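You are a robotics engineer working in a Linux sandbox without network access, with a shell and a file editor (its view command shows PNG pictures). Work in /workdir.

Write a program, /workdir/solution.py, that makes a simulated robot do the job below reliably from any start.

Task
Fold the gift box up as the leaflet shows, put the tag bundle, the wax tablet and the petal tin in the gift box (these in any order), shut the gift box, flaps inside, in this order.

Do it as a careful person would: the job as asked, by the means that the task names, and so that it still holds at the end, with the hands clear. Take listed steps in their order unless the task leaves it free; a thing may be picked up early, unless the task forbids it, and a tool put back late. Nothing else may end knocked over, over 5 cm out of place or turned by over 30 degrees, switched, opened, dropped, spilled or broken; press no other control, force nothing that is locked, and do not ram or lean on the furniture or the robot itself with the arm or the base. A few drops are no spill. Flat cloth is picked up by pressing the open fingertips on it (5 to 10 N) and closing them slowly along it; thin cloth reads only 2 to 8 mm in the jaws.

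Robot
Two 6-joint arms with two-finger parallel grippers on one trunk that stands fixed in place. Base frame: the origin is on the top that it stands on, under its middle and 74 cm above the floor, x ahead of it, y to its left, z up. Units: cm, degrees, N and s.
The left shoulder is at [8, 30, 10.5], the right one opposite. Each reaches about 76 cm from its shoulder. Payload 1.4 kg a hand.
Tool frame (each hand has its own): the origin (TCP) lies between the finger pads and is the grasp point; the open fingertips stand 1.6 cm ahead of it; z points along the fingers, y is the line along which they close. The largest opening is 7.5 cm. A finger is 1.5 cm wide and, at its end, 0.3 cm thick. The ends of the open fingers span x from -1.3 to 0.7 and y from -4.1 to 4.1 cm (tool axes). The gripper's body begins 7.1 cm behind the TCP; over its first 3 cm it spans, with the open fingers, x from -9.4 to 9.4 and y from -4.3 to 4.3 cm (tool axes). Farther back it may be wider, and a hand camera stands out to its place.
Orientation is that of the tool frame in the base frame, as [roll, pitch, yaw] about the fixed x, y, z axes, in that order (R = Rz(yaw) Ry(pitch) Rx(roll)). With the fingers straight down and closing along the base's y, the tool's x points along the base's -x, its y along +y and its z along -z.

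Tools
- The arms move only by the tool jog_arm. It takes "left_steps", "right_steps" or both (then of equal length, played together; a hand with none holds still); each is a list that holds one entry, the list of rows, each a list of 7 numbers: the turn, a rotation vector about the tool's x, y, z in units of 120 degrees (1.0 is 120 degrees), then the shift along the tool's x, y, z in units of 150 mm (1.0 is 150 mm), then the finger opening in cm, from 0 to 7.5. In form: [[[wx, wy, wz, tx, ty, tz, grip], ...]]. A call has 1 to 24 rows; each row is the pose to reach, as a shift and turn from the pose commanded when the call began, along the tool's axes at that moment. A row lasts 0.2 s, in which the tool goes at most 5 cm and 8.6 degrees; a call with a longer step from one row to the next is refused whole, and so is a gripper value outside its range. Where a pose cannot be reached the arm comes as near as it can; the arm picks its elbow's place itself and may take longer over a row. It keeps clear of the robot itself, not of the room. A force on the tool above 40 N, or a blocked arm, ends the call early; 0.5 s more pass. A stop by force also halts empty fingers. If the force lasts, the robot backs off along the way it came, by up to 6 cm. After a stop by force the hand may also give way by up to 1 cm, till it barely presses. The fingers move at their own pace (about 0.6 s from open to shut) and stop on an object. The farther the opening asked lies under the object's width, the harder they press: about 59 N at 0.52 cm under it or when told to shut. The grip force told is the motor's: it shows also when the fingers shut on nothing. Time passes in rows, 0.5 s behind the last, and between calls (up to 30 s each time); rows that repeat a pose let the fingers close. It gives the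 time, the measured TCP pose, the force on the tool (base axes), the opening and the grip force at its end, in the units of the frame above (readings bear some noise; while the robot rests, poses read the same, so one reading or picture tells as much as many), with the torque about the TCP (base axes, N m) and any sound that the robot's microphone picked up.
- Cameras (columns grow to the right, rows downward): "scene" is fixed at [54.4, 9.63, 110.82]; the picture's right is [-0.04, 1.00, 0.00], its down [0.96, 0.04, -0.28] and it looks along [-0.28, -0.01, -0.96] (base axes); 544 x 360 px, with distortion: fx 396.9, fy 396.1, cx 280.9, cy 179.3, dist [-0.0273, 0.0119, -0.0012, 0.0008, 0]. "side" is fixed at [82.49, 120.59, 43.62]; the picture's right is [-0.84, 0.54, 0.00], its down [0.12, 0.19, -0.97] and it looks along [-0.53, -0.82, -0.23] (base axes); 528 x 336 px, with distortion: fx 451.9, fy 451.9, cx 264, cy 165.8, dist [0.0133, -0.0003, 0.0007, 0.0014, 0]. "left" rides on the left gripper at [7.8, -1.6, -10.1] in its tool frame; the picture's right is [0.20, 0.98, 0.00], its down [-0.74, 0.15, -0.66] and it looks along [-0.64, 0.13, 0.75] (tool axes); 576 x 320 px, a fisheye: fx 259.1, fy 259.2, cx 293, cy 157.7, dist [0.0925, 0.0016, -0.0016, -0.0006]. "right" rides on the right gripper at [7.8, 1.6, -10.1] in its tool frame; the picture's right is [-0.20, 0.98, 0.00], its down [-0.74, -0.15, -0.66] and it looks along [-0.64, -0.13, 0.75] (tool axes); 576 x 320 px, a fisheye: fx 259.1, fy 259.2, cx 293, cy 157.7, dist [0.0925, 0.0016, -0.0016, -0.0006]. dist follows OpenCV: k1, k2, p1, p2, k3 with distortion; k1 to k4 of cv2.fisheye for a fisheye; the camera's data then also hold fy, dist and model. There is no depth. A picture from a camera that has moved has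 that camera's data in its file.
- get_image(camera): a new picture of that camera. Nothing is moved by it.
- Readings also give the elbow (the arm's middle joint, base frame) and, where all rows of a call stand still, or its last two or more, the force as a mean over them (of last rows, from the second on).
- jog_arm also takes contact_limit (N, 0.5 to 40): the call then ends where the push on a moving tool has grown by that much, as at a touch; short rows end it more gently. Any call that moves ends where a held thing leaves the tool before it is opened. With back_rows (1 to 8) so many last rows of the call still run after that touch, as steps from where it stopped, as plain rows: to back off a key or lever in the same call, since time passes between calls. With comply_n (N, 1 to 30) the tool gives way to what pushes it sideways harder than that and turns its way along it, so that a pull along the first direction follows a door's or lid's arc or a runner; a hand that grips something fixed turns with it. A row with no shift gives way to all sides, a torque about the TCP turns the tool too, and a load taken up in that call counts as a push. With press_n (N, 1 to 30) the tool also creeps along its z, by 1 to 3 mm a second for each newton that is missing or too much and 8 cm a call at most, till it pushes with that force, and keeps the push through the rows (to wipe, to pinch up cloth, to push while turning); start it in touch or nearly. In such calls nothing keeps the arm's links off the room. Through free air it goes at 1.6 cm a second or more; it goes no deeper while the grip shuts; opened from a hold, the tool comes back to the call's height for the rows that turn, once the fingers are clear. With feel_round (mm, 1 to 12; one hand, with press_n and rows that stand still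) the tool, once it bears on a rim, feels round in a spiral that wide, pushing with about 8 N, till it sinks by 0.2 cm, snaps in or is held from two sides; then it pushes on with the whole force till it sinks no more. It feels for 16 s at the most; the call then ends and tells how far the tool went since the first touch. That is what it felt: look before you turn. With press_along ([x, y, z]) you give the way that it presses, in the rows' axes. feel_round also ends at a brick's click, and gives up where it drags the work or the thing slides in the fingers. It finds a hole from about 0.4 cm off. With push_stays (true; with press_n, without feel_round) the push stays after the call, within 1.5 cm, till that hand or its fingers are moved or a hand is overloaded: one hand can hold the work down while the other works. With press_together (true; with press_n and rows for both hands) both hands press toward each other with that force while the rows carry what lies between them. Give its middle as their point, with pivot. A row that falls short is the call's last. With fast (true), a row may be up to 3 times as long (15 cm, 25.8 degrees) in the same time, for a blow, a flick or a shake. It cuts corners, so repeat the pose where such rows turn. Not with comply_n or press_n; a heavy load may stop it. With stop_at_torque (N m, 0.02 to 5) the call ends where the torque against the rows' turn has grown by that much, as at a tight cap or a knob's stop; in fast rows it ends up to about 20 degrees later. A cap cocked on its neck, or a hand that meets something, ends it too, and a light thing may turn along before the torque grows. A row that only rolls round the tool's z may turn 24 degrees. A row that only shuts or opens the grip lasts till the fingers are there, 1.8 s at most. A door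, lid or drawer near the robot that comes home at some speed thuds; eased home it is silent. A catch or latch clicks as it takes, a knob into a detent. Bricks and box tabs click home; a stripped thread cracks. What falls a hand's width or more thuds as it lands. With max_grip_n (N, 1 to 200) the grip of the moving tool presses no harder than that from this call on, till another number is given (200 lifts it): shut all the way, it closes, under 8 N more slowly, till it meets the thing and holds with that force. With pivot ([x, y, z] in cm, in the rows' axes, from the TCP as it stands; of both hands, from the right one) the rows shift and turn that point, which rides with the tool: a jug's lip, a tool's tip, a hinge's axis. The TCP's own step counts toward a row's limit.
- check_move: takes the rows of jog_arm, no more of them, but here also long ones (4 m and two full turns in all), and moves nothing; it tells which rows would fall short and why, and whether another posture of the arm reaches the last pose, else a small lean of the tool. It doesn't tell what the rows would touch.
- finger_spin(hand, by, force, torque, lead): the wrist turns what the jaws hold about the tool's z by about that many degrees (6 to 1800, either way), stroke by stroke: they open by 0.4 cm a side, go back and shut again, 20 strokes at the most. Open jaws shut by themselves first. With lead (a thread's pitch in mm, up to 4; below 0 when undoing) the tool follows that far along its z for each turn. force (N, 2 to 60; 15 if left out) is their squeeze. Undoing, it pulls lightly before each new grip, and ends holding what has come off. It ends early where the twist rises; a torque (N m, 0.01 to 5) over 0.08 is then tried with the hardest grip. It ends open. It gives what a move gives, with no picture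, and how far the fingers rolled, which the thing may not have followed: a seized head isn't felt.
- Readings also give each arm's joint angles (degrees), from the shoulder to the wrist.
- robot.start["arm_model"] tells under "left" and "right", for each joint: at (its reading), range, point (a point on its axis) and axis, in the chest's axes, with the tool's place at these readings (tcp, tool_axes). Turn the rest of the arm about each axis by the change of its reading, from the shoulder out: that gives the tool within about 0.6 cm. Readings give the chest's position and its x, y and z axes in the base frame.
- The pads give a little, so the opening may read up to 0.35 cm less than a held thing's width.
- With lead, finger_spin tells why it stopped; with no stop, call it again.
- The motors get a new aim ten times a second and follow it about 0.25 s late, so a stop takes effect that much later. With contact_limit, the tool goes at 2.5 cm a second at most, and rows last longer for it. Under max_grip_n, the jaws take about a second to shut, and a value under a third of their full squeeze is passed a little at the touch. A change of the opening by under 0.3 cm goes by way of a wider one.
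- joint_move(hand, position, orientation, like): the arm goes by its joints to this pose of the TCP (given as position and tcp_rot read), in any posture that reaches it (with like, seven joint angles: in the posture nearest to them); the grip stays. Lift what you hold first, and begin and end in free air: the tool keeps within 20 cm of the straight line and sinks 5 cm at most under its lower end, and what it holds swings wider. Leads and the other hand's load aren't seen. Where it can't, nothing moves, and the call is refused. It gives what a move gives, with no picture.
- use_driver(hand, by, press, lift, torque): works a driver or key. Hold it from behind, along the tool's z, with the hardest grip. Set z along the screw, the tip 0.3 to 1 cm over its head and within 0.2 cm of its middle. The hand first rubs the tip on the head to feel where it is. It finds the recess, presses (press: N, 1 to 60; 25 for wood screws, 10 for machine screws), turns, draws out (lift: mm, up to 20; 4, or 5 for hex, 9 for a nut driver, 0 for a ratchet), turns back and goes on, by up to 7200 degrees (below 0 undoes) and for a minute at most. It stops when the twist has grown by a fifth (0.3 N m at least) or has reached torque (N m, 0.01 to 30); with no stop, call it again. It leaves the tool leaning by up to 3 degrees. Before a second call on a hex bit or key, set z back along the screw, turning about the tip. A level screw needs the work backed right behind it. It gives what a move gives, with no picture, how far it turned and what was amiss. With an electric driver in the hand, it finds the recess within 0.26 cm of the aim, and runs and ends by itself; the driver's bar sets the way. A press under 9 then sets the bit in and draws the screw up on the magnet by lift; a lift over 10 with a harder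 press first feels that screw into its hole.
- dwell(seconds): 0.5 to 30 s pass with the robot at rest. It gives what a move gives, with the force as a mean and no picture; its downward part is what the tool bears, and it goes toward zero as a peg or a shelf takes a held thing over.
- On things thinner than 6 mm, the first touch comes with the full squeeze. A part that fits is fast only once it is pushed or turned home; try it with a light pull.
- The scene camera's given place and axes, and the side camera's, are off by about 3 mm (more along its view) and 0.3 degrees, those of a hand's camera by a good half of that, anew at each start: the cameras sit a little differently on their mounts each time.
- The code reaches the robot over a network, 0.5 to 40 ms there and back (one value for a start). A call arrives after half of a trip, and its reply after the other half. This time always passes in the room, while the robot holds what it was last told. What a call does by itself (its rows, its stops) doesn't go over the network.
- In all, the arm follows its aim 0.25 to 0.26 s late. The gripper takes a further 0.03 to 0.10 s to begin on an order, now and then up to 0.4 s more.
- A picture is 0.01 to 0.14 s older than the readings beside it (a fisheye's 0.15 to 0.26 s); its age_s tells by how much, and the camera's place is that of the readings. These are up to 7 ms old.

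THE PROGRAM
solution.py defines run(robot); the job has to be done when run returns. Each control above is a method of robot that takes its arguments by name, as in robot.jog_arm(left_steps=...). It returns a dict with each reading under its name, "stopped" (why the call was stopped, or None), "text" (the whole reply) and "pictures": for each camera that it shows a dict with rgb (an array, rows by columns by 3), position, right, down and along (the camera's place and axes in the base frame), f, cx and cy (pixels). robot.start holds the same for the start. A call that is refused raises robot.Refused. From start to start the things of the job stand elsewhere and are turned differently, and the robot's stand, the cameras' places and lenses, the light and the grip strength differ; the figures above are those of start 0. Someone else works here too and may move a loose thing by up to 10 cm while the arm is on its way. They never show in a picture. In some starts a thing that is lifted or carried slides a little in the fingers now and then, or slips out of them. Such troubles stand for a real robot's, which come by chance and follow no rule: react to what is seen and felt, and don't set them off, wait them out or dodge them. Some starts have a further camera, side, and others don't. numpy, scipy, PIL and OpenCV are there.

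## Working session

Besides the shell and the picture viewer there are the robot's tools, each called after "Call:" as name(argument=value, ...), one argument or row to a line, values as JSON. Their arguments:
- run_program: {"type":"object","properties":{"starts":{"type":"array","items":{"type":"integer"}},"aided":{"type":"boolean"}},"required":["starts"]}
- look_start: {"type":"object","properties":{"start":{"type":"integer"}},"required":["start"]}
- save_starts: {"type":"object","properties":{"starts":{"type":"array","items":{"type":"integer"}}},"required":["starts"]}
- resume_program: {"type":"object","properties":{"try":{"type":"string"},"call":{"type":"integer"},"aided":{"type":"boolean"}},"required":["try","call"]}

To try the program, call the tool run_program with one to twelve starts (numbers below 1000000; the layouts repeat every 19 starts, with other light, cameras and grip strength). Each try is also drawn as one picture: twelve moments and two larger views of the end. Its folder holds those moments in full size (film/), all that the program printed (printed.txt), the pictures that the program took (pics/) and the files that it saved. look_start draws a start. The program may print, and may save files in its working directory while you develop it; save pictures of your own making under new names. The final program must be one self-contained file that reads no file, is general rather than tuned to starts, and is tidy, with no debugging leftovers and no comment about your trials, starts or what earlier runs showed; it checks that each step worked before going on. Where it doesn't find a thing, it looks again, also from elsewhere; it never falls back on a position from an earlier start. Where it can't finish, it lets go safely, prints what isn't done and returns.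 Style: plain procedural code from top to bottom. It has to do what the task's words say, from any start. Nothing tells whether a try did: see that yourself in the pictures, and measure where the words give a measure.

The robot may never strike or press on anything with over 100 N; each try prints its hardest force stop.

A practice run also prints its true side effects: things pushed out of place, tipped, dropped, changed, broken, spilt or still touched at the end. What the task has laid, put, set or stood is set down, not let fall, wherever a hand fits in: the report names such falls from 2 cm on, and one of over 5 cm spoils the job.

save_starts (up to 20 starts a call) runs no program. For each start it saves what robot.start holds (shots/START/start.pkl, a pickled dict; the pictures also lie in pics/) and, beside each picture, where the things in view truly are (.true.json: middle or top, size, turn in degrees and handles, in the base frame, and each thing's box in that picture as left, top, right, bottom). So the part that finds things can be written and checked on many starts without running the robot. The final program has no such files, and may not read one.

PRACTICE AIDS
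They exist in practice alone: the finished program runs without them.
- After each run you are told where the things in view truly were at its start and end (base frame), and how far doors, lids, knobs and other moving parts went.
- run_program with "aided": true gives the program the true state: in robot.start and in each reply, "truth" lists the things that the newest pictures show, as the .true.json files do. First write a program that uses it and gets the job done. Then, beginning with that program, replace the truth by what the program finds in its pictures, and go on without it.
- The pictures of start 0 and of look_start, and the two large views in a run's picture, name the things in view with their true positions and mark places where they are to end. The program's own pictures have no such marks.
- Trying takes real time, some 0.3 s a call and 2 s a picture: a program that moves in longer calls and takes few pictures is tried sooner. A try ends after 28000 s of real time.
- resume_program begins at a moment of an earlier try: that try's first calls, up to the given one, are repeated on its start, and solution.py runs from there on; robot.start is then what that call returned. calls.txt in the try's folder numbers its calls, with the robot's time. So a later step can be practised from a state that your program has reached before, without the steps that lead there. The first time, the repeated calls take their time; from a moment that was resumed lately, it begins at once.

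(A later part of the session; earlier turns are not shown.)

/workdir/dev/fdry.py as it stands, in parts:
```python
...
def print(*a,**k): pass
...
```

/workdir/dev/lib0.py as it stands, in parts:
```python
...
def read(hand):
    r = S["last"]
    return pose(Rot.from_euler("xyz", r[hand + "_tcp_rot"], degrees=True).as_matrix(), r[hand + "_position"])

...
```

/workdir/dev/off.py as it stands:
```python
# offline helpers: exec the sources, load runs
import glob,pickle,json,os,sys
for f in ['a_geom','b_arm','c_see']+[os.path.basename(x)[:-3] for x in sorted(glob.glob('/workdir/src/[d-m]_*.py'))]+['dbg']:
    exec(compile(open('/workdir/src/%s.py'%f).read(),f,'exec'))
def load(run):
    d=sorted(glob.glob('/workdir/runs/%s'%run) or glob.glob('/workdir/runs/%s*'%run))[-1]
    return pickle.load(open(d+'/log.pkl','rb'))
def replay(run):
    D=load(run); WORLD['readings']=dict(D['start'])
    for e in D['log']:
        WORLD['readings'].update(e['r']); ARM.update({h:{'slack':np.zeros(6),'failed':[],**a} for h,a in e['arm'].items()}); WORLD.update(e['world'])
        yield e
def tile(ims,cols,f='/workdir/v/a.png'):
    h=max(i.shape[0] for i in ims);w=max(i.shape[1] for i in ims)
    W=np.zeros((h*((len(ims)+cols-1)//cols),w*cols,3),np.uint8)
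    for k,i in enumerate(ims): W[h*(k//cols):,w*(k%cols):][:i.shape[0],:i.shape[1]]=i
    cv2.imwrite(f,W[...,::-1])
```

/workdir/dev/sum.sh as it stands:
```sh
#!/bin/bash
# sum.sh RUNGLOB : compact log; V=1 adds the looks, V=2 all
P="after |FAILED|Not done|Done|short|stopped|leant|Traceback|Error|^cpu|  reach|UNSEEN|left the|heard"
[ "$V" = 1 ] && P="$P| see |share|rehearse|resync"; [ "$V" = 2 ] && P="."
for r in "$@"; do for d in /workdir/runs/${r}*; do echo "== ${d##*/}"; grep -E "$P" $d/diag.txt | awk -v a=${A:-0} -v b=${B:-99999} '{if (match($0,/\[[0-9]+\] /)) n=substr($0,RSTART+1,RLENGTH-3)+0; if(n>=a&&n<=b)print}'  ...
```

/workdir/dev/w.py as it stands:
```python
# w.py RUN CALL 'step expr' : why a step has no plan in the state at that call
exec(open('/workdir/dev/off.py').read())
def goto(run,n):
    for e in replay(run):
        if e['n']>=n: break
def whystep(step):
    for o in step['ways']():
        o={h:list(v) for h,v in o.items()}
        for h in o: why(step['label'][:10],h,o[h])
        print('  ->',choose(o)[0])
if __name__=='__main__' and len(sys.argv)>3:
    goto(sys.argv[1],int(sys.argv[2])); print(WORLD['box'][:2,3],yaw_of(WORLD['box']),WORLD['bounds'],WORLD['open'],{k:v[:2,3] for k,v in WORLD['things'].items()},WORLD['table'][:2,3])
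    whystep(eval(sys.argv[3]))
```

```bash
cd /workdir; for s in 40 42; do a=$(grep -E "after turn the flap" runs/059_start$s/diag.txt | head -1 | sed -E 's/^\[([0-9]+).*/\1/'); b=$(grep -E "after put the petal" runs/059_start$s/diag.txt | tail -1| sed -E 's/^\[([0-9]+).*/\1/'); V=2 A=$a B=$b W=150 dev/sum.sh 059_start$s | grep -v rehearse | grep -vE "^\[[0-9]+\] (2|12|16):"; done
```

```text
== 059_start40
[373] see FLAP .96 FLAP=73 sll(.1 .0 -.1) slr(.4 -.2 -.7) ERR box(.29 .15 .1)
[373] turn flap in: box(-.3 -.1 -.1) BW=30 FLAP=73 W+=85
PLAN put tag bundle in inf
PLAN move .50 | r az90 dip90 cam-90 | l az100 dip71 cam-82 joints 1.5 | gap 31.3
[376] see .97 slr(.2 .1 .2) ERR box(.22 .05 -.2)
[378] 3: box(-.1 -.1 .2) | r tip(6.1 .0 2.3) d(.1 -.1 -.0) F(0 0 -0) w0.89
[379] 9: box(-3.3 -1.6 13.2) | r tip(6.1 -.1 2.3) d(-.0 -.1 -.1) F(2 -0 2) w0.89
[380] 10: box(-3.3 -1.6 13.4) | r tip(6.2 -.0 2.2) d(.1 -.0 -.1) F(1 -3 0) w2.79
[381] 11: box(-3.3 -1.6 13.4) | r tip(6.1 -.0 8.5) d(-.0 -.0 .2) F(1 -1 -3) w2.79
[384] see box .97 slr(.1 .2 .1) ERR box(.34 -.09 -.0)
[384] move: box(-.3 .1 .0) FLAP=73 W+=85 W-=85
PLAN put tag bundle in 1.35 | r az73 dip90 cam-107 fingers 1.5 load 1.4 | l az87 dip71 cam-94 joints 1.5 | gap 21.1
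[387] see tag .96 slr(-.0 .0 .0) ERR box(.35 -.05 -.2) tag(.0 -.0 0)
[389] 3: box(-.3 .0 .2) | r tip(15.6 4.2 .3) d(.1 -.1 -.1) F(-1 -1 1) w4.74
[392] 14: box(-.3 .0 .2) | r tip(1.2 4.5 .5) d(.0 -.0 -.2) F(-1 -1 4) w4.74
[393] 15: box(-.3 .0 .2) | r tip(1.2 4.6 .8) d(.0 .0 .1) F(2 -2 -2) w5.33
[397] see tag .96 slr(.3 -.0 -.4) ERR box(.29 -.00 .0) tag(-.2 -.2 0)
[397] put tag bundle in: box(-.3 .0 -.0) FLAP=73 W+=85 W-=85
PLAN put wax tablet in 3.90 | l az73 dip90 cam-107 joints .8 itself .0 fingers .5 | r az91 dip70 cam-92 joints 1.2 | gap 2.9
PLAN get wax tablet into open 2.50 | r az93 dip80 cam93 itself 1.2 | l az87 dip71 cam-94 joints 1.5 | gap 30.9
 reach right 4.5
 [399] right hand short: row 23 (row 23: arm would meet robot's body; short by .9 cm and 8.0 degrees)
 [400] right hand short: row 1 (row 1: arm would meet robot's body; short by .9 cm and 5.0 degrees)
 resync right [ 7.76 10.66 2.92 -26.13 11.41 30.8 ]
 [401] right hand short: row 1 (row 1: arm would meet robot's body; short by 2.2 cm and 7.0 degrees)
[403] see wax .95 slr(.2 .0 .0) ERR box(.27 .04 -.0) wax(.7 1.6 -18)
 [404] right hand short: row 3 (row 3: joint 4 at its end (1 is at shoulder); short by 2.8 cm and 5.0 degrees)
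 [406] right hand short: row 5 (row 5: joint 4 at its end (1 is at shoulder); short by .9 cm and 4.0 degrees)
 resync right [ 5.97 28.43 -3.61 27.98 -6.3 -94.97]
 resync right [-.37 -.4 1.13 1.84 -.75 .57]
[411] see wax .95 slr(.2 .1 -.2) ERR box(.29 -.05 .1) wax(-.1 -.2 -1)
PLAN get wax tablet into open 1.57 | r az-65 dip80 cam-65 itself 1.2 | l az88 dip71 cam-94 joints 1.5 | gap 21.9
[412] 3: box(-.3 .0 -.1) | r tip(2.6 -20.6 1.4) d(.2 -.0 -.2) F(-2 0 8)
[413] 7: box(-.3 .0 -.1) | r tip(5.2 -17.8 1.4) d(.3 .2 -.2) F(-4 -1 4)
[414] 9: box(-.3 .0 -.1) | r tip(4.7 -18.0 6.7) d(-.2 .1 .1) F(-1 0 -2)
[417] see wax .95 slr(-.1 .1 .0) ERR box(.30 -.04 -.2) wax(.2 .1 -0)
[417] get wax tablet into open: box(-.3 .0 .2) FLAP=73 W+=85 W-=85
PLAN put wax tablet in 3.11 | l az-106 dip75 cam74 joints .5 itself .8 fingers .8 | r az92 dip70 cam-92 joints 1.2 | gap 4.1
PLAN move .48 | r az90 dip90 cam-90 | l az88 dip71 cam-94 joints 1.5 | gap 31.2
[420] see .96 slr(.2 -.0 .1) ERR box(.16 -.02 .1)
[422] 3: box(-.2 -.0 .2) IW=104 BW=31 | r tip(6.2 -.0 2.2) d(.1 -.0 -.1) F(-0 -1 -1) w0.89
[423] 9: box(.3 -.2 .8) | r tip(6.2 .0 2.3) d(.2 -.1 -.0) F(0 -1 3) w0.89
[424] 10: box(.3 -.2 .8) IW=103 | r tip(5.8 .2 2.3) d(-.1 .0 .0) F(3 -4 -1) w2.78
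[425] 11: box(.3 -.2 .8) | r tip(6.0 .2 8.4) d(.1 .1 .1) F(1 1 -4) w2.78
[428] see box .95 slr(.4 -.1 -.2) ERR box(.28 .04 .1)
[428] move: box(-.3 -.0 -.1) FLAP=73 W+=85 W-=85
PLAN put wax tablet in 3.12 | l az-107 dip75 cam73 joints .5 itself .8 fingers .8 | r az91 dip70 cam-92 joints 1.2 | gap 4.0
[432] see wax .94 sll(.0 .3 -.1) ERR box(.31 -.02 -.1) wax(.4 -.4 -0)
[434] 3: box(-.3 .0 .1) | l tip(5.3 -17.1 .7) d(.3 -.0 .1) F(-6 -0 -0) w3.74
[437] 14: box(-.3 .0 .0) | l tip(-.3 -5.6 .8) d(-.4 -.1 -.1) F(1 -1 7) w3.74
[438] 15: box(-.3 -.5 .2) | l tip(-.2 -5.0 .8) d(-.3 .0 -.1) F(3 0 2) w4.36
[442] see wax .95 sll(-.1 .2 -.4) ERR box(.34 .06 -.0) wax(-.6 -.1 0)
[442] put wax tablet in: box(-.3 -.1 .0) FLAP=73 W+=85 W-=85
PLAN put petal tin in 1.41 | l az48 dip90 cam-132 joints 1.1 | r az91 dip70 cam-93 joints 1.2 | gap 7.7
[445] see pet .90 sll(.5 .0 -.1) ERR box(.25 -.00 -.1) pet(-.0 .1 -21)
[447] 3: box(-.3 .0 .1) | l tip(-49.6 -2.4 .4) d(-.0 -.2 -.0) F(-0 1 1) w4.49
[450] 14: box(-.1 -.9 4.3) | l tip(-.1 .0 1.6) d(-.0 -.2 .9) F(4 0 11) w4.49
[451] 15: box(-.1 -.9 4.3) | l tip(-.5 -.1 .5) d(-.4 -.3 -.2) F(-2 -0 4) w5.12
[455] see pet .96 moved(.2 -.9 4.3) sll(.3 .1 .3) ERR box(.30 -.01 .1) pet(.2 -.7 22)
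[455] put petal tin in: box(-.3 .0 -.1) BW=32 FLAP=73 W+=85
PLAN shut lid 1.06 | l az0 dip38 cam-90 | r az180 dip68 cam-90 | gap 2.7
== 059_start42
[401] see FLAP .94 FLAP=75 slr(-.3 -.2 -.2) sll(.1 .2 -.0) ERR box(-.38 -.22 -.2) pet(-.3 .7 -28)
[401] turn flap in: box(.4 .2 .2) BW=36 FLAP=75 W-=86
PLAN put wax tablet in inf
PLAN move petal tin aside 1.89 | l az-18 dip90 cam162 | r az-91 dip73 cam80 joints 1.2 | gap 39.1
[404] see pet .95 sll(-.3 -.3 .4) ERR box(-.40 -.11 -.1) pet(-.3 .7 -30)
[406] 3: box(.4 .1 .1) | l tip(9.5 -2.2 .7) d(-.3 -.3 .3) F(-3 -1 1) w4.53
[409] 14: box(.4 .1 .1) | l tip(14.1 -6.1 .6) d(-.2 -.1 .2) F(-1 1 6) w4.53
[410] 15: box(.4 .1 .1) | l tip(14.2 -6.0 .3) d(-.1 -.1 -.1) F(-3 -3 -1) w5.04
[414] see pet .95 sll(-.4 -.4 .3) ERR box(-.35 -.15 .0) pet(.8 -.6 161)
[414] move petal tin aside: box(.4 .1 -.0) BW=36 FLAP=75 W-=86
PLAN move .56 | l az-90 dip90 cam90 | r az-91 dip73 cam79 joints 1.2 | gap 25.6
[417] see .96 sll(-.2 -.1 .1) ERR box(-.35 -.14 -.2)
[419] 3: box(.2 .1 .8) IW=103 | l tip(5.5 -.2 2.5) d(-.2 -.0 .1) F(-2 -2 1) w0.89
[420] 9: box(-5.7 .9 -36.9) | l tip(5.5 -.4 2.4) d(.1 -.2 .1) F(2 2 2) w0.88
[421] 10: box(-5.7 .9 -36.9) IW=102 | l tip(5.4 -.4 2.4) d(-.0 -.2 .1) F(1 -2 -0) w2.78
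[422] 11: box(-5.7 .9 -36.9) | l tip(5.1 -.4 8.3) d(-.3 -.1 -.0) F(1 -1 -4) w2.78
[425] see box .89 sll(-.2 -.1 -.1) ERR box(-.19 -.28 -.1)
[425] move: box(.2 .3 .1) FLAP=75 W-=86
PLAN put wax tablet in 1.48 | r az-78 dip90 cam102 joints .9 fingers .5 | l az-67 dip67 cam117 joints 1.5 | gap 9.0
 share .83
 share .84
[428] see wax .83 slr(.0 .0 .0) ERR box(-.19 -.29 .1) wax(-.1 .3 1)
[430] 3: box(.2 .3 -.1) | r tip(-41.3 -21.2 .3) d(-.1 .2 -.1) F(2 3 0) w3.72
[433] 14: box(.2 .3 -.0) | r tip(-.5 -5.8 .6) d(.0 .0 -.1) F(1 0 5) w3.75
[434] 15: box(.3 -.4 -.5) | r tip(-.9 -5.1 .5) d(-.2 -.0 -.2) F(-3 1 -1) w4.32
[438] see wax .88 moved(.2 -.7 -.7) slr(.0 -.4 -.3) ERR box(-.18 -.26 -.4) wax(-.0 .3 -2)
[438] put wax tablet in: box(.2 .3 .4) FLAP=75 W-=86
PLAN put tag bundle in 1.60 | r az-72 dip75 cam108 fingers 1.3 | l az-66 dip67 cam117 joints 1.5 | gap 10.0
 share .83
 share .84
[441] see tag .83 slr(.0 .0 .0) ERR box(-.17 -.29 -.3) tag(.0 -.5 -1)
[443] 3: box(.2 .3 .3) | r tip(-52.6 -16.1 .5) d(.1 -.0 -.1) F(-0 1 0) w4.75
[446] 14: box(.2 .3 .2) | r tip(.4 4.4 .9) d(-.1 .1 .0) F(3 -0 8) w4.75
[447] 15: box(.2 .2 .0) | r tip(.3 4.3 .6) d(-.2 -.1 -.2) F(-0 1 2) w5.34
[451] see tag .87 slr(-.2 -.5 -.6) ERR box(-.14 -.34 -.2) tag(.1 -.4 -1)
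[451] put tag bundle in: box(.1 .3 .2) FLAP=75 W-=86
PLAN put petal tin in 1.10 | l az-20 dip90 cam160 joints 1.5 | r az-53 dip73 cam117 joints 1.2 | gap 19.4
 share .82
 share .84
[454] see pet .82 sll(.0 .0 .0) ERR box(-.14 -.31 -.1) pet(-.2 .3 -23)
[456] 3: box(.1 .3 .1) | l tip(19.5 8.0 .5) d(-.1 -.1 .1) F(-0 -1 2) w4.50
[458] 14: box(.1 .3 .2) | l tip(-.5 -.8 1.6) d(-.1 -.2 .9) F(-1 -0 8) w4.50
[459] 15: box(.1 .3 .2) | l tip(-.4 -.8 .7) d(-.1 -.1 .0) F(0 0 2) w5.05
[463] see pet .88 sll(-.1 -.1 -.0) ERR box(-.19 -.34 -.4) pet(.2 -.2 -24)
[463] put petal tin in: box(.2 .3 .4) FLAP=75 W-=86
PLAN shut lid inf
PLAN move 2.25 | r az90 dip90 cam-90 joints .2 | l az-66 dip67 cam117 joints 1.5 | gap 4.5
```

```bash
cd /workdir; grep -v rehearse runs/059_start55/diag.txt | tail -22 | cut -c1-200; for d in runs/059* runs/052*; do grep "after shut" $d/diag.txt | tail -1 | sed -E 's/.*(WT=.*)/\1/' | sed "s|^|${d#runs/} |"; done
```

```text
[513]   6: box(1.7 0.1 -0.1) BW=91 LID=61 FLAP=118 | r tip(-4.8 -0.1 5.4) d(0.5 -0.0 0.7) F(-6 4 12) w6.67 | l tip(3.3 -0.1 4.3) d(0.4 -0.0 -0.4) F(-0 -2 -2)
[514]   7: box(1.7 0.1 -0.1) BW=89 LID=81 FLAP=108 W+=87 | r tip(-4.8 -0.1 4.2) d(0.5 0.0 -0.0) F(-5 2 16) w6.67 | l tip(4.2 0.2 4.1) d(1.2 0.2 -0.7) F(-1 -2 -3)
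[515]   8: box(1.7 0.1 -0.1) BW=86 LID=88 FLAP=103 | r tip(-5.0 -0.0 3.9) d(0.3 0.1 -0.0) F(-7 3 18) w6.67 | l tip(4.3 0.3 4.1) d(1.1 0.4 -0.7) F(0 -2 -0)
[516]   11: box(1.7 0.1 -0.3) FLAP=90 | r tip(-5.0 -0.2 4.3) d(0.3 -0.1 0.3) F(1 -1 4) w6.67 | l tip(7.3 -0.2 9.2) d(0.0 -0.2 0.1) F(-1 2 -4)
[519] see LID,FLAP 0.96 LID=86 FLAP=65 moved(1.3 -0.1 -0.7) sll(-0.2 -0.1 0.2) slr(-0.1 -0.0 0.0) ERR box(-0.40 -0.17 -0.4) BE+ 80/89 FLAP 65/90 BE- 83/89
[520]   1: box(0.3 0.2 0.5) | r tip(-4.5 -0.1 5.8) d(0.1 0.1 -0.2) F(2 -5 1) w6.63 | l tip(8.6 -0.4 9.2) d(-0.0 -0.2 0.2) F(-4 1 3)
[521]   1: box(0.3 0.2 0.4) | r tip(-4.7 0.6 4.8) d(-0.3 0.7 -0.9) F(0 -0 3) w6.63 | l tip(8.4 -0.3 6.1) d(0.2 -0.0 -0.2) F(0 -2 2)
[522]   2: box(0.3 0.2 0.4) | r tip(-4.8 0.1 4.9) d(-0.5 0.3 -0.8) F(-0 2 -2) w6.63 | l tip(6.2 -0.3 6.3) d(-0.1 -0.1 -0.0) F(4 1 -2)
[523]   3: box(0.3 0.2 0.4) | r tip(-4.3 -0.1 5.3) d(0.0 0.1 -0.4) F(-0 0 -3) w6.63 | l tip(3.4 -0.7 7.1) d(-1.6 -0.4 0.9) F(5 -0 -2)
[524]   4: box(0.3 0.2 0.4) | r tip(-3.9 0.3 5.4) d(0.4 0.4 -0.2) F(-2 3 -3) w6.63 | l tip(2.7 -0.4 6.4) d(-1.3 -0.2 0.6) F(4 0 -3)
[525]   5: box(0.3 0.2 0.4) | r tip(-4.4 0.5 4.1) d(-0.3 0.7 -1.1) F(-2 6 -2) w6.63 | l tip(3.3 -0.4 5.4) d(-0.8 -0.2 0.6) F(0 -1 7)
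[526]   6: box(0.3 0.2 0.4) | r tip(-4.5 0.9 3.8) d(-0.5 1.1 -0.9) F(-5 5 4) w6.63 | l tip(3.4 -0.4 5.4) d(-0.9 -0.2 0.7) F(-2 -2 5)
[527]   7: box(0.3 0.2 0.4) BW=91 LID=85 FLAP=94 | r tip(-4.2 0.9 4.0) d(-0.3 1.1 -0.3) F(-9 6 14) w6.62 | l tip(3.6 -0.4 5.4) d(-0.8 -0.2 0.7) F(-4 -1 4)
[528]   8: box(0.5 0.2 1.0) | r tip(-4.2 0.9 4.1) d(-0.1 1.0 0.1) F(-10 7 18) w6.60 | l tip(3.6 -0.6 5.4) d(-0.8 -0.4 0.6) F(-2 0 3)
[529]   11: box(0.9 -0.1 0.9) | r tip(-4.3 0.9 4.2) d(0.2 0.7 0.2) F(-2 0 8) w6.63 | l tip(8.0 -0.2 9.2) d(-0.0 -0.1 0.1) F(-0 3 -3)
[532] see LID,FLAP 0.97 LID=86 FLAP=88 moved(0.7 -0.2 0.6) sll(-0.2 -0.0 0.2) slr(-0.3 0.0 -0.1) ERR box(-0.21 -0.13 -0.3) BE+ 81/90 FLAP 88/94 BE- 83/90
[533]   1: box(0.2 0.2 0.6) | r tip(-4.3 0.9 4.2) d(-0.4 1.0 0.5) F(-7 5 16) w6.62 | l tip(8.8 -0.4 9.2) d(0.1 -0.2 0.2) F(-3 0 3)
[535]   3: box(1.4 -0.5 1.4) BW=87 LID=89 FLAP=90 | r tip(-6.6 0.7 4.4) d(-0.6 0.0 -0.5) F(3 -6 1) | l tip(7.7 0.3 8.8) d(0.0 -0.0 -0.2) F(3 0 -2)
[540] see BW,LID 0.96 BW=82 LID=92 moved(1.0 -0.5 0.6) slr(-0.5 -0.1 -0.3) sll(-0.2 0.0 0.3) ERR box(-0.35 0.02 -0.8) BE- 83/89
[540] after shut the lid: box(0.3 -0.0 0.8) FE+=90 FE-=90 BE-=89 S-=89 FW=89 WT=82 IW=97 BW=87 LID=89 FLAP=90 W-=87
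Done: the gift box is folded, packed and shut.
cpu 431 calls 540 time 1589
059_start40 WT=76 IW=103 BW=87 LID=93 FLAP=87 W+=88
059_start42 WT=77 IW=102 BW=87 LID=92 FLAP=88 W+=88
059_start49 WT=76 IW=103 BW=87 LID=92 FLAP=88 W+=88
059_start51 WT=78 IW=101 BW=87 LID=93 FLAP=86 W-=87
059_start52 WT=44 IW=58 BW=50 LID=57 FLAP=73 W+=85
059_start54 WT=76 IW=102 BW=87 LID=92 FLAP=87 W-=87
059_start55 WT=82 IW=97 BW=87 LID=89 FLAP=90 W-=87
059_start56 WT=79 IW=100 BW=87 LID=93 FLAP=86 W+=87
052_start0 WT=76 IW=103 BW=87 LID=92 FLAP=87 W+=87
052_start20 WT=76 IW=103 BW=87 LID=93 FLAP=87 W+=87
052_start22 WT=80 IW=99 BW=87 LID=93 FLAP=86 W+=87
052_start25 WT=76 IW=103 BW=87 LID=92 FLAP=88 W+=88
052_start26 WT=77 IW=102 BW=87 LID=93 FLAP=87 W-=87
052_start27 WT=76 IW=102 BW=87 LID=93 FLAP=86 W+=88
052_start28 WT=75 IW=104 BW=87 LID=92 FLAP=87 W+=87
```

```bash
cd /workdir; for d in runs/059* runs/052* runs/050*; do grep -E "^\[[0-9]+\]   8: .*tilt[0-9]{2}" $d/diag.txt | sed -E 's/.*(tilt[0-9]+).*BW=([0-9]+).*(F\(.*)/\1 BW\2 \3/' | sed "s|^|${d#runs/} |" | tr '\n' ';'; done | fold -w 200; echo; cat dev/sub.py; cat dev/dryall.sh; cat dev/drysum.sh; cat dev/begin.py
```

```text
059_start40 tilt72 BW72 F(-3 2 15) w1.12;059_start42 tilt86 BW86 F(-4 -0 18) w0.98;059_start43 tilt71 BW71 F(-3 0 13) w1.11;059_start49 tilt89 BW89 F(-3 -1 12) w0.91;059_start50 tilt68 BW14 F(-4 1 6) 
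w1.66;059_start51 tilt89 BW89 F(-4 -2 15) w0.91;059_start52 tilt58 BW19 F(-1 6 22) w1.78;059_start53 tilt72 BW72 F(-2 -0 16) w1.11;059_start54 tilt88 BW88 F(-3 -3 13) w0.85;059_start55 tilt90 BW90 F(-
2 -3 12) w0.92;059_start56 tilt90 BW90 F(-3 -1 13) w0.90;052_start0 tilt81 BW81 F(-3 1 16) w1.06;052_start20 tilt64 BW64 F(-3 1 14) w1.65;052_start22 tilt87 BW87 F(-2 -3 12) w0.94;052_start25 tilt69 B
W69 F(-2 -0 12) w1.10;052_start26 tilt71 BW71 F(-2 1 14) w1.14;052_start27 tilt72 BW72 F(-3 2 15) w1.06;052_start28 tilt73 BW74 F(-3 1 14) w1.06;052_start31 tilt73 BW15 F(-3 2 8) w1.47;052_start37 til
t88 BW88 F(-5 -1 16) w0.90;050_start0 tilt79 BW79 F(-3 0 16) w1.06;050_start21 tilt75 BW75 F(-3 -0 15) w0.99;050_start21 tilt75 BW75 F(-4 0 16) w0.98;050_start21 tilt72 BW72 F(-2 0 17) w0.98;050_start
21 tilt86 BW86 F(-3 2 14) w0.89;050_start23 tilt88 BW88 F(-4 -2 12) w0.88;050_start24 tilt52 BW52 F(-2 1 12) w1.76;050_start24 tilt87 BW87 F(-3 -2 12) w0.93;050_start25 tilt86 BW86 F(-4 1 14) w0.92;05
0_start25 tilt88 BW88 F(-2 -1 12) w0.87;050_start25 tilt89 BW89 F(-1 -3 10) w0.87;050_start25 tilt76 BW76 F(-1 -2 15) w0.91;050_start30 tilt69 BW69 F(-2 0 14) w1.18;050_start30 tilt87 BW87 F(-3 -0 15)
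 w0.96;050_start32 tilt73 BW74 F(-4 0 16) w1.01;050_start32 tilt88 BW88 F(-3 -0 14) w0.88;050_start32 tilt88 BW88 F(-3 1 19) w0.87;050_start32 tilt88 BW88 F(-2 -2 15) w0.90;050_start34 tilt72 BW72 F(-
4 -1 16) w1.07;050_start34 tilt76 BW77 F(-3 1 14) w0.95;050_start34 tilt76 BW76 F(-3 1 16) w0.94;050_start34 tilt90 BW90 F(-0 -4 -1) w0.91;
def sub(f,a,b,n=1):
    f={'a':'src/a_geom.py','b':'src/b_arm.py','c':'src/c_see.py','d':'src/d_plan.py','e':'src/e_track.py','f':'src/f_fold.py','g':'src/g_job.py'}.get(f,f)
    f=f if f.startswith('/') else '/workdir/'+f
    s=open(f).read(); assert s.count(a)>=1,(f,a); open(f,'w').write(s.replace(a,b) if n==0 else s.replace(a,b,n))
#!/bin/bash
export OMP_NUM_THREADS=1 OPENBLAS_NUM_THREADS=1; cd /workdir; mkdir -p /tmp/dry; rm -f /tmp/dry/*
echo ${@:-$(seq 0 18)} | tr ' ' '\n' | xargs -P2 -I{} sh -c 'python3 dev/dry.py {} > /tmp/dry/{}.txt 2>&1'
for f in $(ls /tmp/dry/*.txt | sort -V); do grep -v '^==' $f | sed -E 's/ +rehearse.*//' | tr -d '\n' | sed -E 's/(raise a side|turn an ear in|raise front wa|crease front w|lock inner wal) [012]\.[0-9][lr]; //g; s/move box withi/mv/g; s/turn a wing in/W/g; s/turn flap in/F/g; s/raise back wal/B/g; s/ bundle?| tablet?| tin ?//g; s/Done: the gift.*shut\./DONE /' | cut -c1-${W:-420}; echo; done
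import builtins
DIAG=open('diag.txt','w')
def print(*a,**k):
    builtins.print(*a,**k,file=DIAG); DIAG.flush()
    if str(a[0]).startswith(('Not done','Done','cpu')): builtins.print(*a)
_run=run; _survey=survey
def survey(robot):
    if BLOB: load_state(robot,BLOB); resume()
    else: _survey(robot)
    after_survey()
def resume(): pass
def after_survey(): pass
def run(robot):
    t=time.process_time()
    try: _run(robot)
    except Exception as e:
        import traceback; print(traceback.format_exc()); print('Not done: CRASH',repr(e))
    finally: dump(robot); print("cpu %.0f calls %d time %.0f"%(time.process_time()-t,len(LOG),WORLD["readings"]["time"]))
def sync():
    WORLD['box']=true_box(); WORLD['folds']={**WORLD['folds'],**true_folds()}; WORLD['things']={**WORLD['things'],**true_things()}
def wait(t): note(WORLD['robot'].dwell(seconds=t))
_look=look
def look(camera):
    p=_look(camera); p['n']=LOG[-1]['n']; return p
```

```bash
cd /workdir; export OMP_NUM_THREADS=1 OPENBLAS_NUM_THREADS=1; for n in 201 212 223; do python3 dev/w.py 059_start48 $n 'TRAY[5]' | head -4 | cut -c1-220; done
```

```text
[29.46  0.36] 0.7880934877781343 (np.float64(-42.46843632010314), np.float64(-69.5), np.float64(88.99)) {1: np.True_, -1: np.False_} {'tag bundle': array([ 13., -56.]), 'wax tablet': array([  2.25, -46.25]), 'petal tin':
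WHY turn an ea r 0.4 c=0.15  [  80  -17  131   56  103 -100] [ 66  21  88  75  96 -32]
WHY turn an ea r 0.5 c=0.15  [  78  -16  131   55  103 -102] [  75  -12  139   43  103 -105]
WHY turn an ea l 0.1 c=0.00  [ 44   9 100  57  78 -38] [ 44   9 100  57  78 -38]
[29.52  0.42] 0.9572292902144615 (np.float64(-42.46843632010314), np.float64(-69.5), np.float64(88.99)) {1: np.True_, -1: np.False_} {'tag bundle': array([ 13., -56.]), 'wax tablet': array([  2.25, -46.25]), 'petal tin':
WHY turn an ea r 0.4 c=0.15  [  79  -20  134   53  103 -101] [  76  -15  141   40  102 -105]
WHY turn an ea r 0.6 c=0.15  [  78  -20  134   52  102 -103] [  75  -15  141   40  102 -106]
WHY turn an ea l 0.1 c=0.00  [ 44   9 101  57  78 -37] [ 44   9 101  57  78 -37]
[29.46  0.36] 0.7524648187460963 (np.float64(-42.46843632010314), np.float64(-69.5), np.float64(88.99)) {1: np.True_, -1: np.False_} {'tag bundle': array([ 13., -56.]), 'wax tablet': array([  2.25, -46.25]), 'petal tin':
WHY turn an ea r 0.4 c=0.15  [  80  -16  131   56  103 -100] [ 66  22  88  75  96 -31]
WHY turn an ea r 0.5 c=0.15  [  79  -16  131   55  103 -102] [  75  -12  138   43  103 -105]
WHY turn an ea l 0.1 c=0.00  [ 44   9 100  57  78 -38] [ 44   9 100  57  78 -38]
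```

```bash
cd /workdir; export OMP_NUM_THREADS=1 OPENBLAS_NUM_THREADS=1; python3 - <<'E'
import pickle,glob,re,os
n=0
for d in sorted(glob.glob('runs/05*')+glob.glob('runs/04[5-8]*')):
    if not os.path.exists(d+'/diag.txt') or 'short' not in open(d+'/diag.txt').read(): continue
    L=pickle.load(open(d+'/log.pkl','rb'))['log']; k=0
    for a,e in zip(L,L[1:]):
        t=[l for l in e['r']['text'].split('\n') if 'short' in l]
        if t and k<2 and 'short' not in a['r']['text']:
            k+=1; n+=1
            print(d[5:],e['n'],'dt %.1f'%(e['r']['time']-a['r']['time']),e['r']['stopped'],t[0][:230] if n<3 else re.sub('.*as the arm can','',t[0])[:120])
E
```

```text
Traceback (most recent call last):
  File "<stdin>", line 10, in <module>
KeyError: 'time'
```

```bash
cd /workdir; export OMP_NUM_THREADS=1 OPENBLAS_NUM_THREADS=1; python3 - <<'E' | tail -32
import pickle,glob,re,os
n=0
for d in sorted(glob.glob('runs/05*')+glob.glob('runs/04[5-8]*')):
    if not os.path.exists(d+'/diag.txt') or 'short' not in open(d+'/diag.txt').read(): continue
    L=[e for e in pickle.load(open(d+'/log.pkl','rb'))['log'] if 'time' in e['r']]; k=0
    for a,e in zip(L,L[1:]):
        t=[l for l in e['r']['text'].split('\n') if 'short' in l]
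        if t and k<2 and 'short' not in a['r']['text']:
            k+=1; n+=1
            print(d[5:],e['n'],'dt %.1f'%(e['r']['time']-a['r']['time']),e['r']['stopped'],re.sub('.*as the arm can','',t[0])[:120]); T=e['r']['text']
print([l for l in T.split('\n') if not l.startswith(('left_','right_'))])
E
```

```text
046_start3 13 dt 2.5 None : row 7 (row 7: the arm would meet the robot's body; short by 0.8 cm and 3.0 degrees)
046_start6 29 dt 3.2 None : row 11 (row 11: the arm would meet the robot's body; short by 0.4 cm and 4.0 degrees)
046_start6 45 dt 1.1 None : row 2 (row 2: the arm would meet the robot's body; short by 1.7 cm and 1.0 degrees)
046_start8 34 dt 3.0 None : row 10 (row 10: the arm would meet the robot's body; short by 0.6 cm and 4.0 degrees)
047_start2 13 dt 3.2 None : row 13 (row 13: the arm would meet the robot's body; short by 0.4 cm and 5.0 degrees)
048_start5 353 dt 5.2 None : row 23 (row 23: the arm would meet the robot's body; short by 0.4 cm and 3.0 degrees)
048_start7 397 dt 5.1 None : row 7 (row 7: the arm would meet the robot's body; short by 0.6 cm and 1.0 degrees)
050_start0 369 dt 1.2 None : row 2 (row 2: joint 6 at its end (1 is at the shoulder); short by 0.6 cm and 6.0 degrees)
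050_start21 8 dt 3.2 None : row 13 (row 13: the arm would meet the robot's body; short by 0.2 cm and 4.0 degrees)
050_start21 16 dt 3.2 None : row 13 (row 13: the arm would meet the robot's body; short by 0.5 cm and 8.0 degrees)
050_start23 22 dt 4.3 None : row 19 (row 19: the arm would meet the robot's body; short by 0.3 cm and 4.0 degrees)
050_start24 8 dt 2.7 None : row 11 (row 11: the arm would meet the robot's body; short by 0.9 cm and 3.0 degrees)
050_start31 61 dt 1.6 None : row 5 (row 5: the arm would meet the robot's body; short by 1.6 cm and 0.0 degrees)
050_start31 64 dt 0.7 None : row 1 (row 1: the arm would meet the robot's body; short by 1.5 cm and 2.0 degrees)
052_start22 423 dt 2.6 None : row 9 (row 9: the arm would meet the other arm; short by 1.3 cm and 2.0 degrees)
052_start28 7 dt 4.3 None : row 19 (row 19: the arm would meet the robot's body; short by 0.4 cm and 7.0 degrees)
052_start28 9 dt 0.7 None : row 1 (row 1: the arm would meet the robot's body; short by 0.3 cm and 7.0 degrees)
059_start40 399 dt 5.1 None : row 23 (row 23: the arm would meet the robot's body; short by 0.9 cm and 8.0 degrees)
059_start40 406 dt 1.7 None : row 5 (row 5: joint 4 at its end (1 is at the shoulder); short by 0.9 cm and 4.0 degrees)
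059_start43 398 dt 3.2 None : row 6 (row 6: the arm would meet the robot's body; short by 1.2 cm and 7.0 degrees)
059_start43 407 dt 0.9 None : row 2 (row 2: the arm would meet the robot's body; short by 2.0 cm and 5.0 degrees)
059_start53 5 dt 5.2 None : row 23 (row 23: the arm would meet the robot's body; short by 0.2 cm and 7.0 degrees)
059_start53 7 dt 0.7 None : row 1 (row 1: the arm would meet the robot's body; short by 0.2 cm and 6.0 degrees)
['time: 16.8', "left hand out of reach, approached as far as the arm can: row 1 (row 1: the arm would meet the robot's body; short by 0.2 cm and 6.0 degrees)", "left joints allow a turn about the tool's z of: [100.0, -110.0]", "right joints allow a turn about the tool's z of: [120.0, -120.0]", 'chest position: [-0.0, 0.0, 10.5]', 'chest axes: [[1.0, 0.0, 0.0], [0.0, 1.0, 0.0], [0.0, 0.0, 1.0]]']
```

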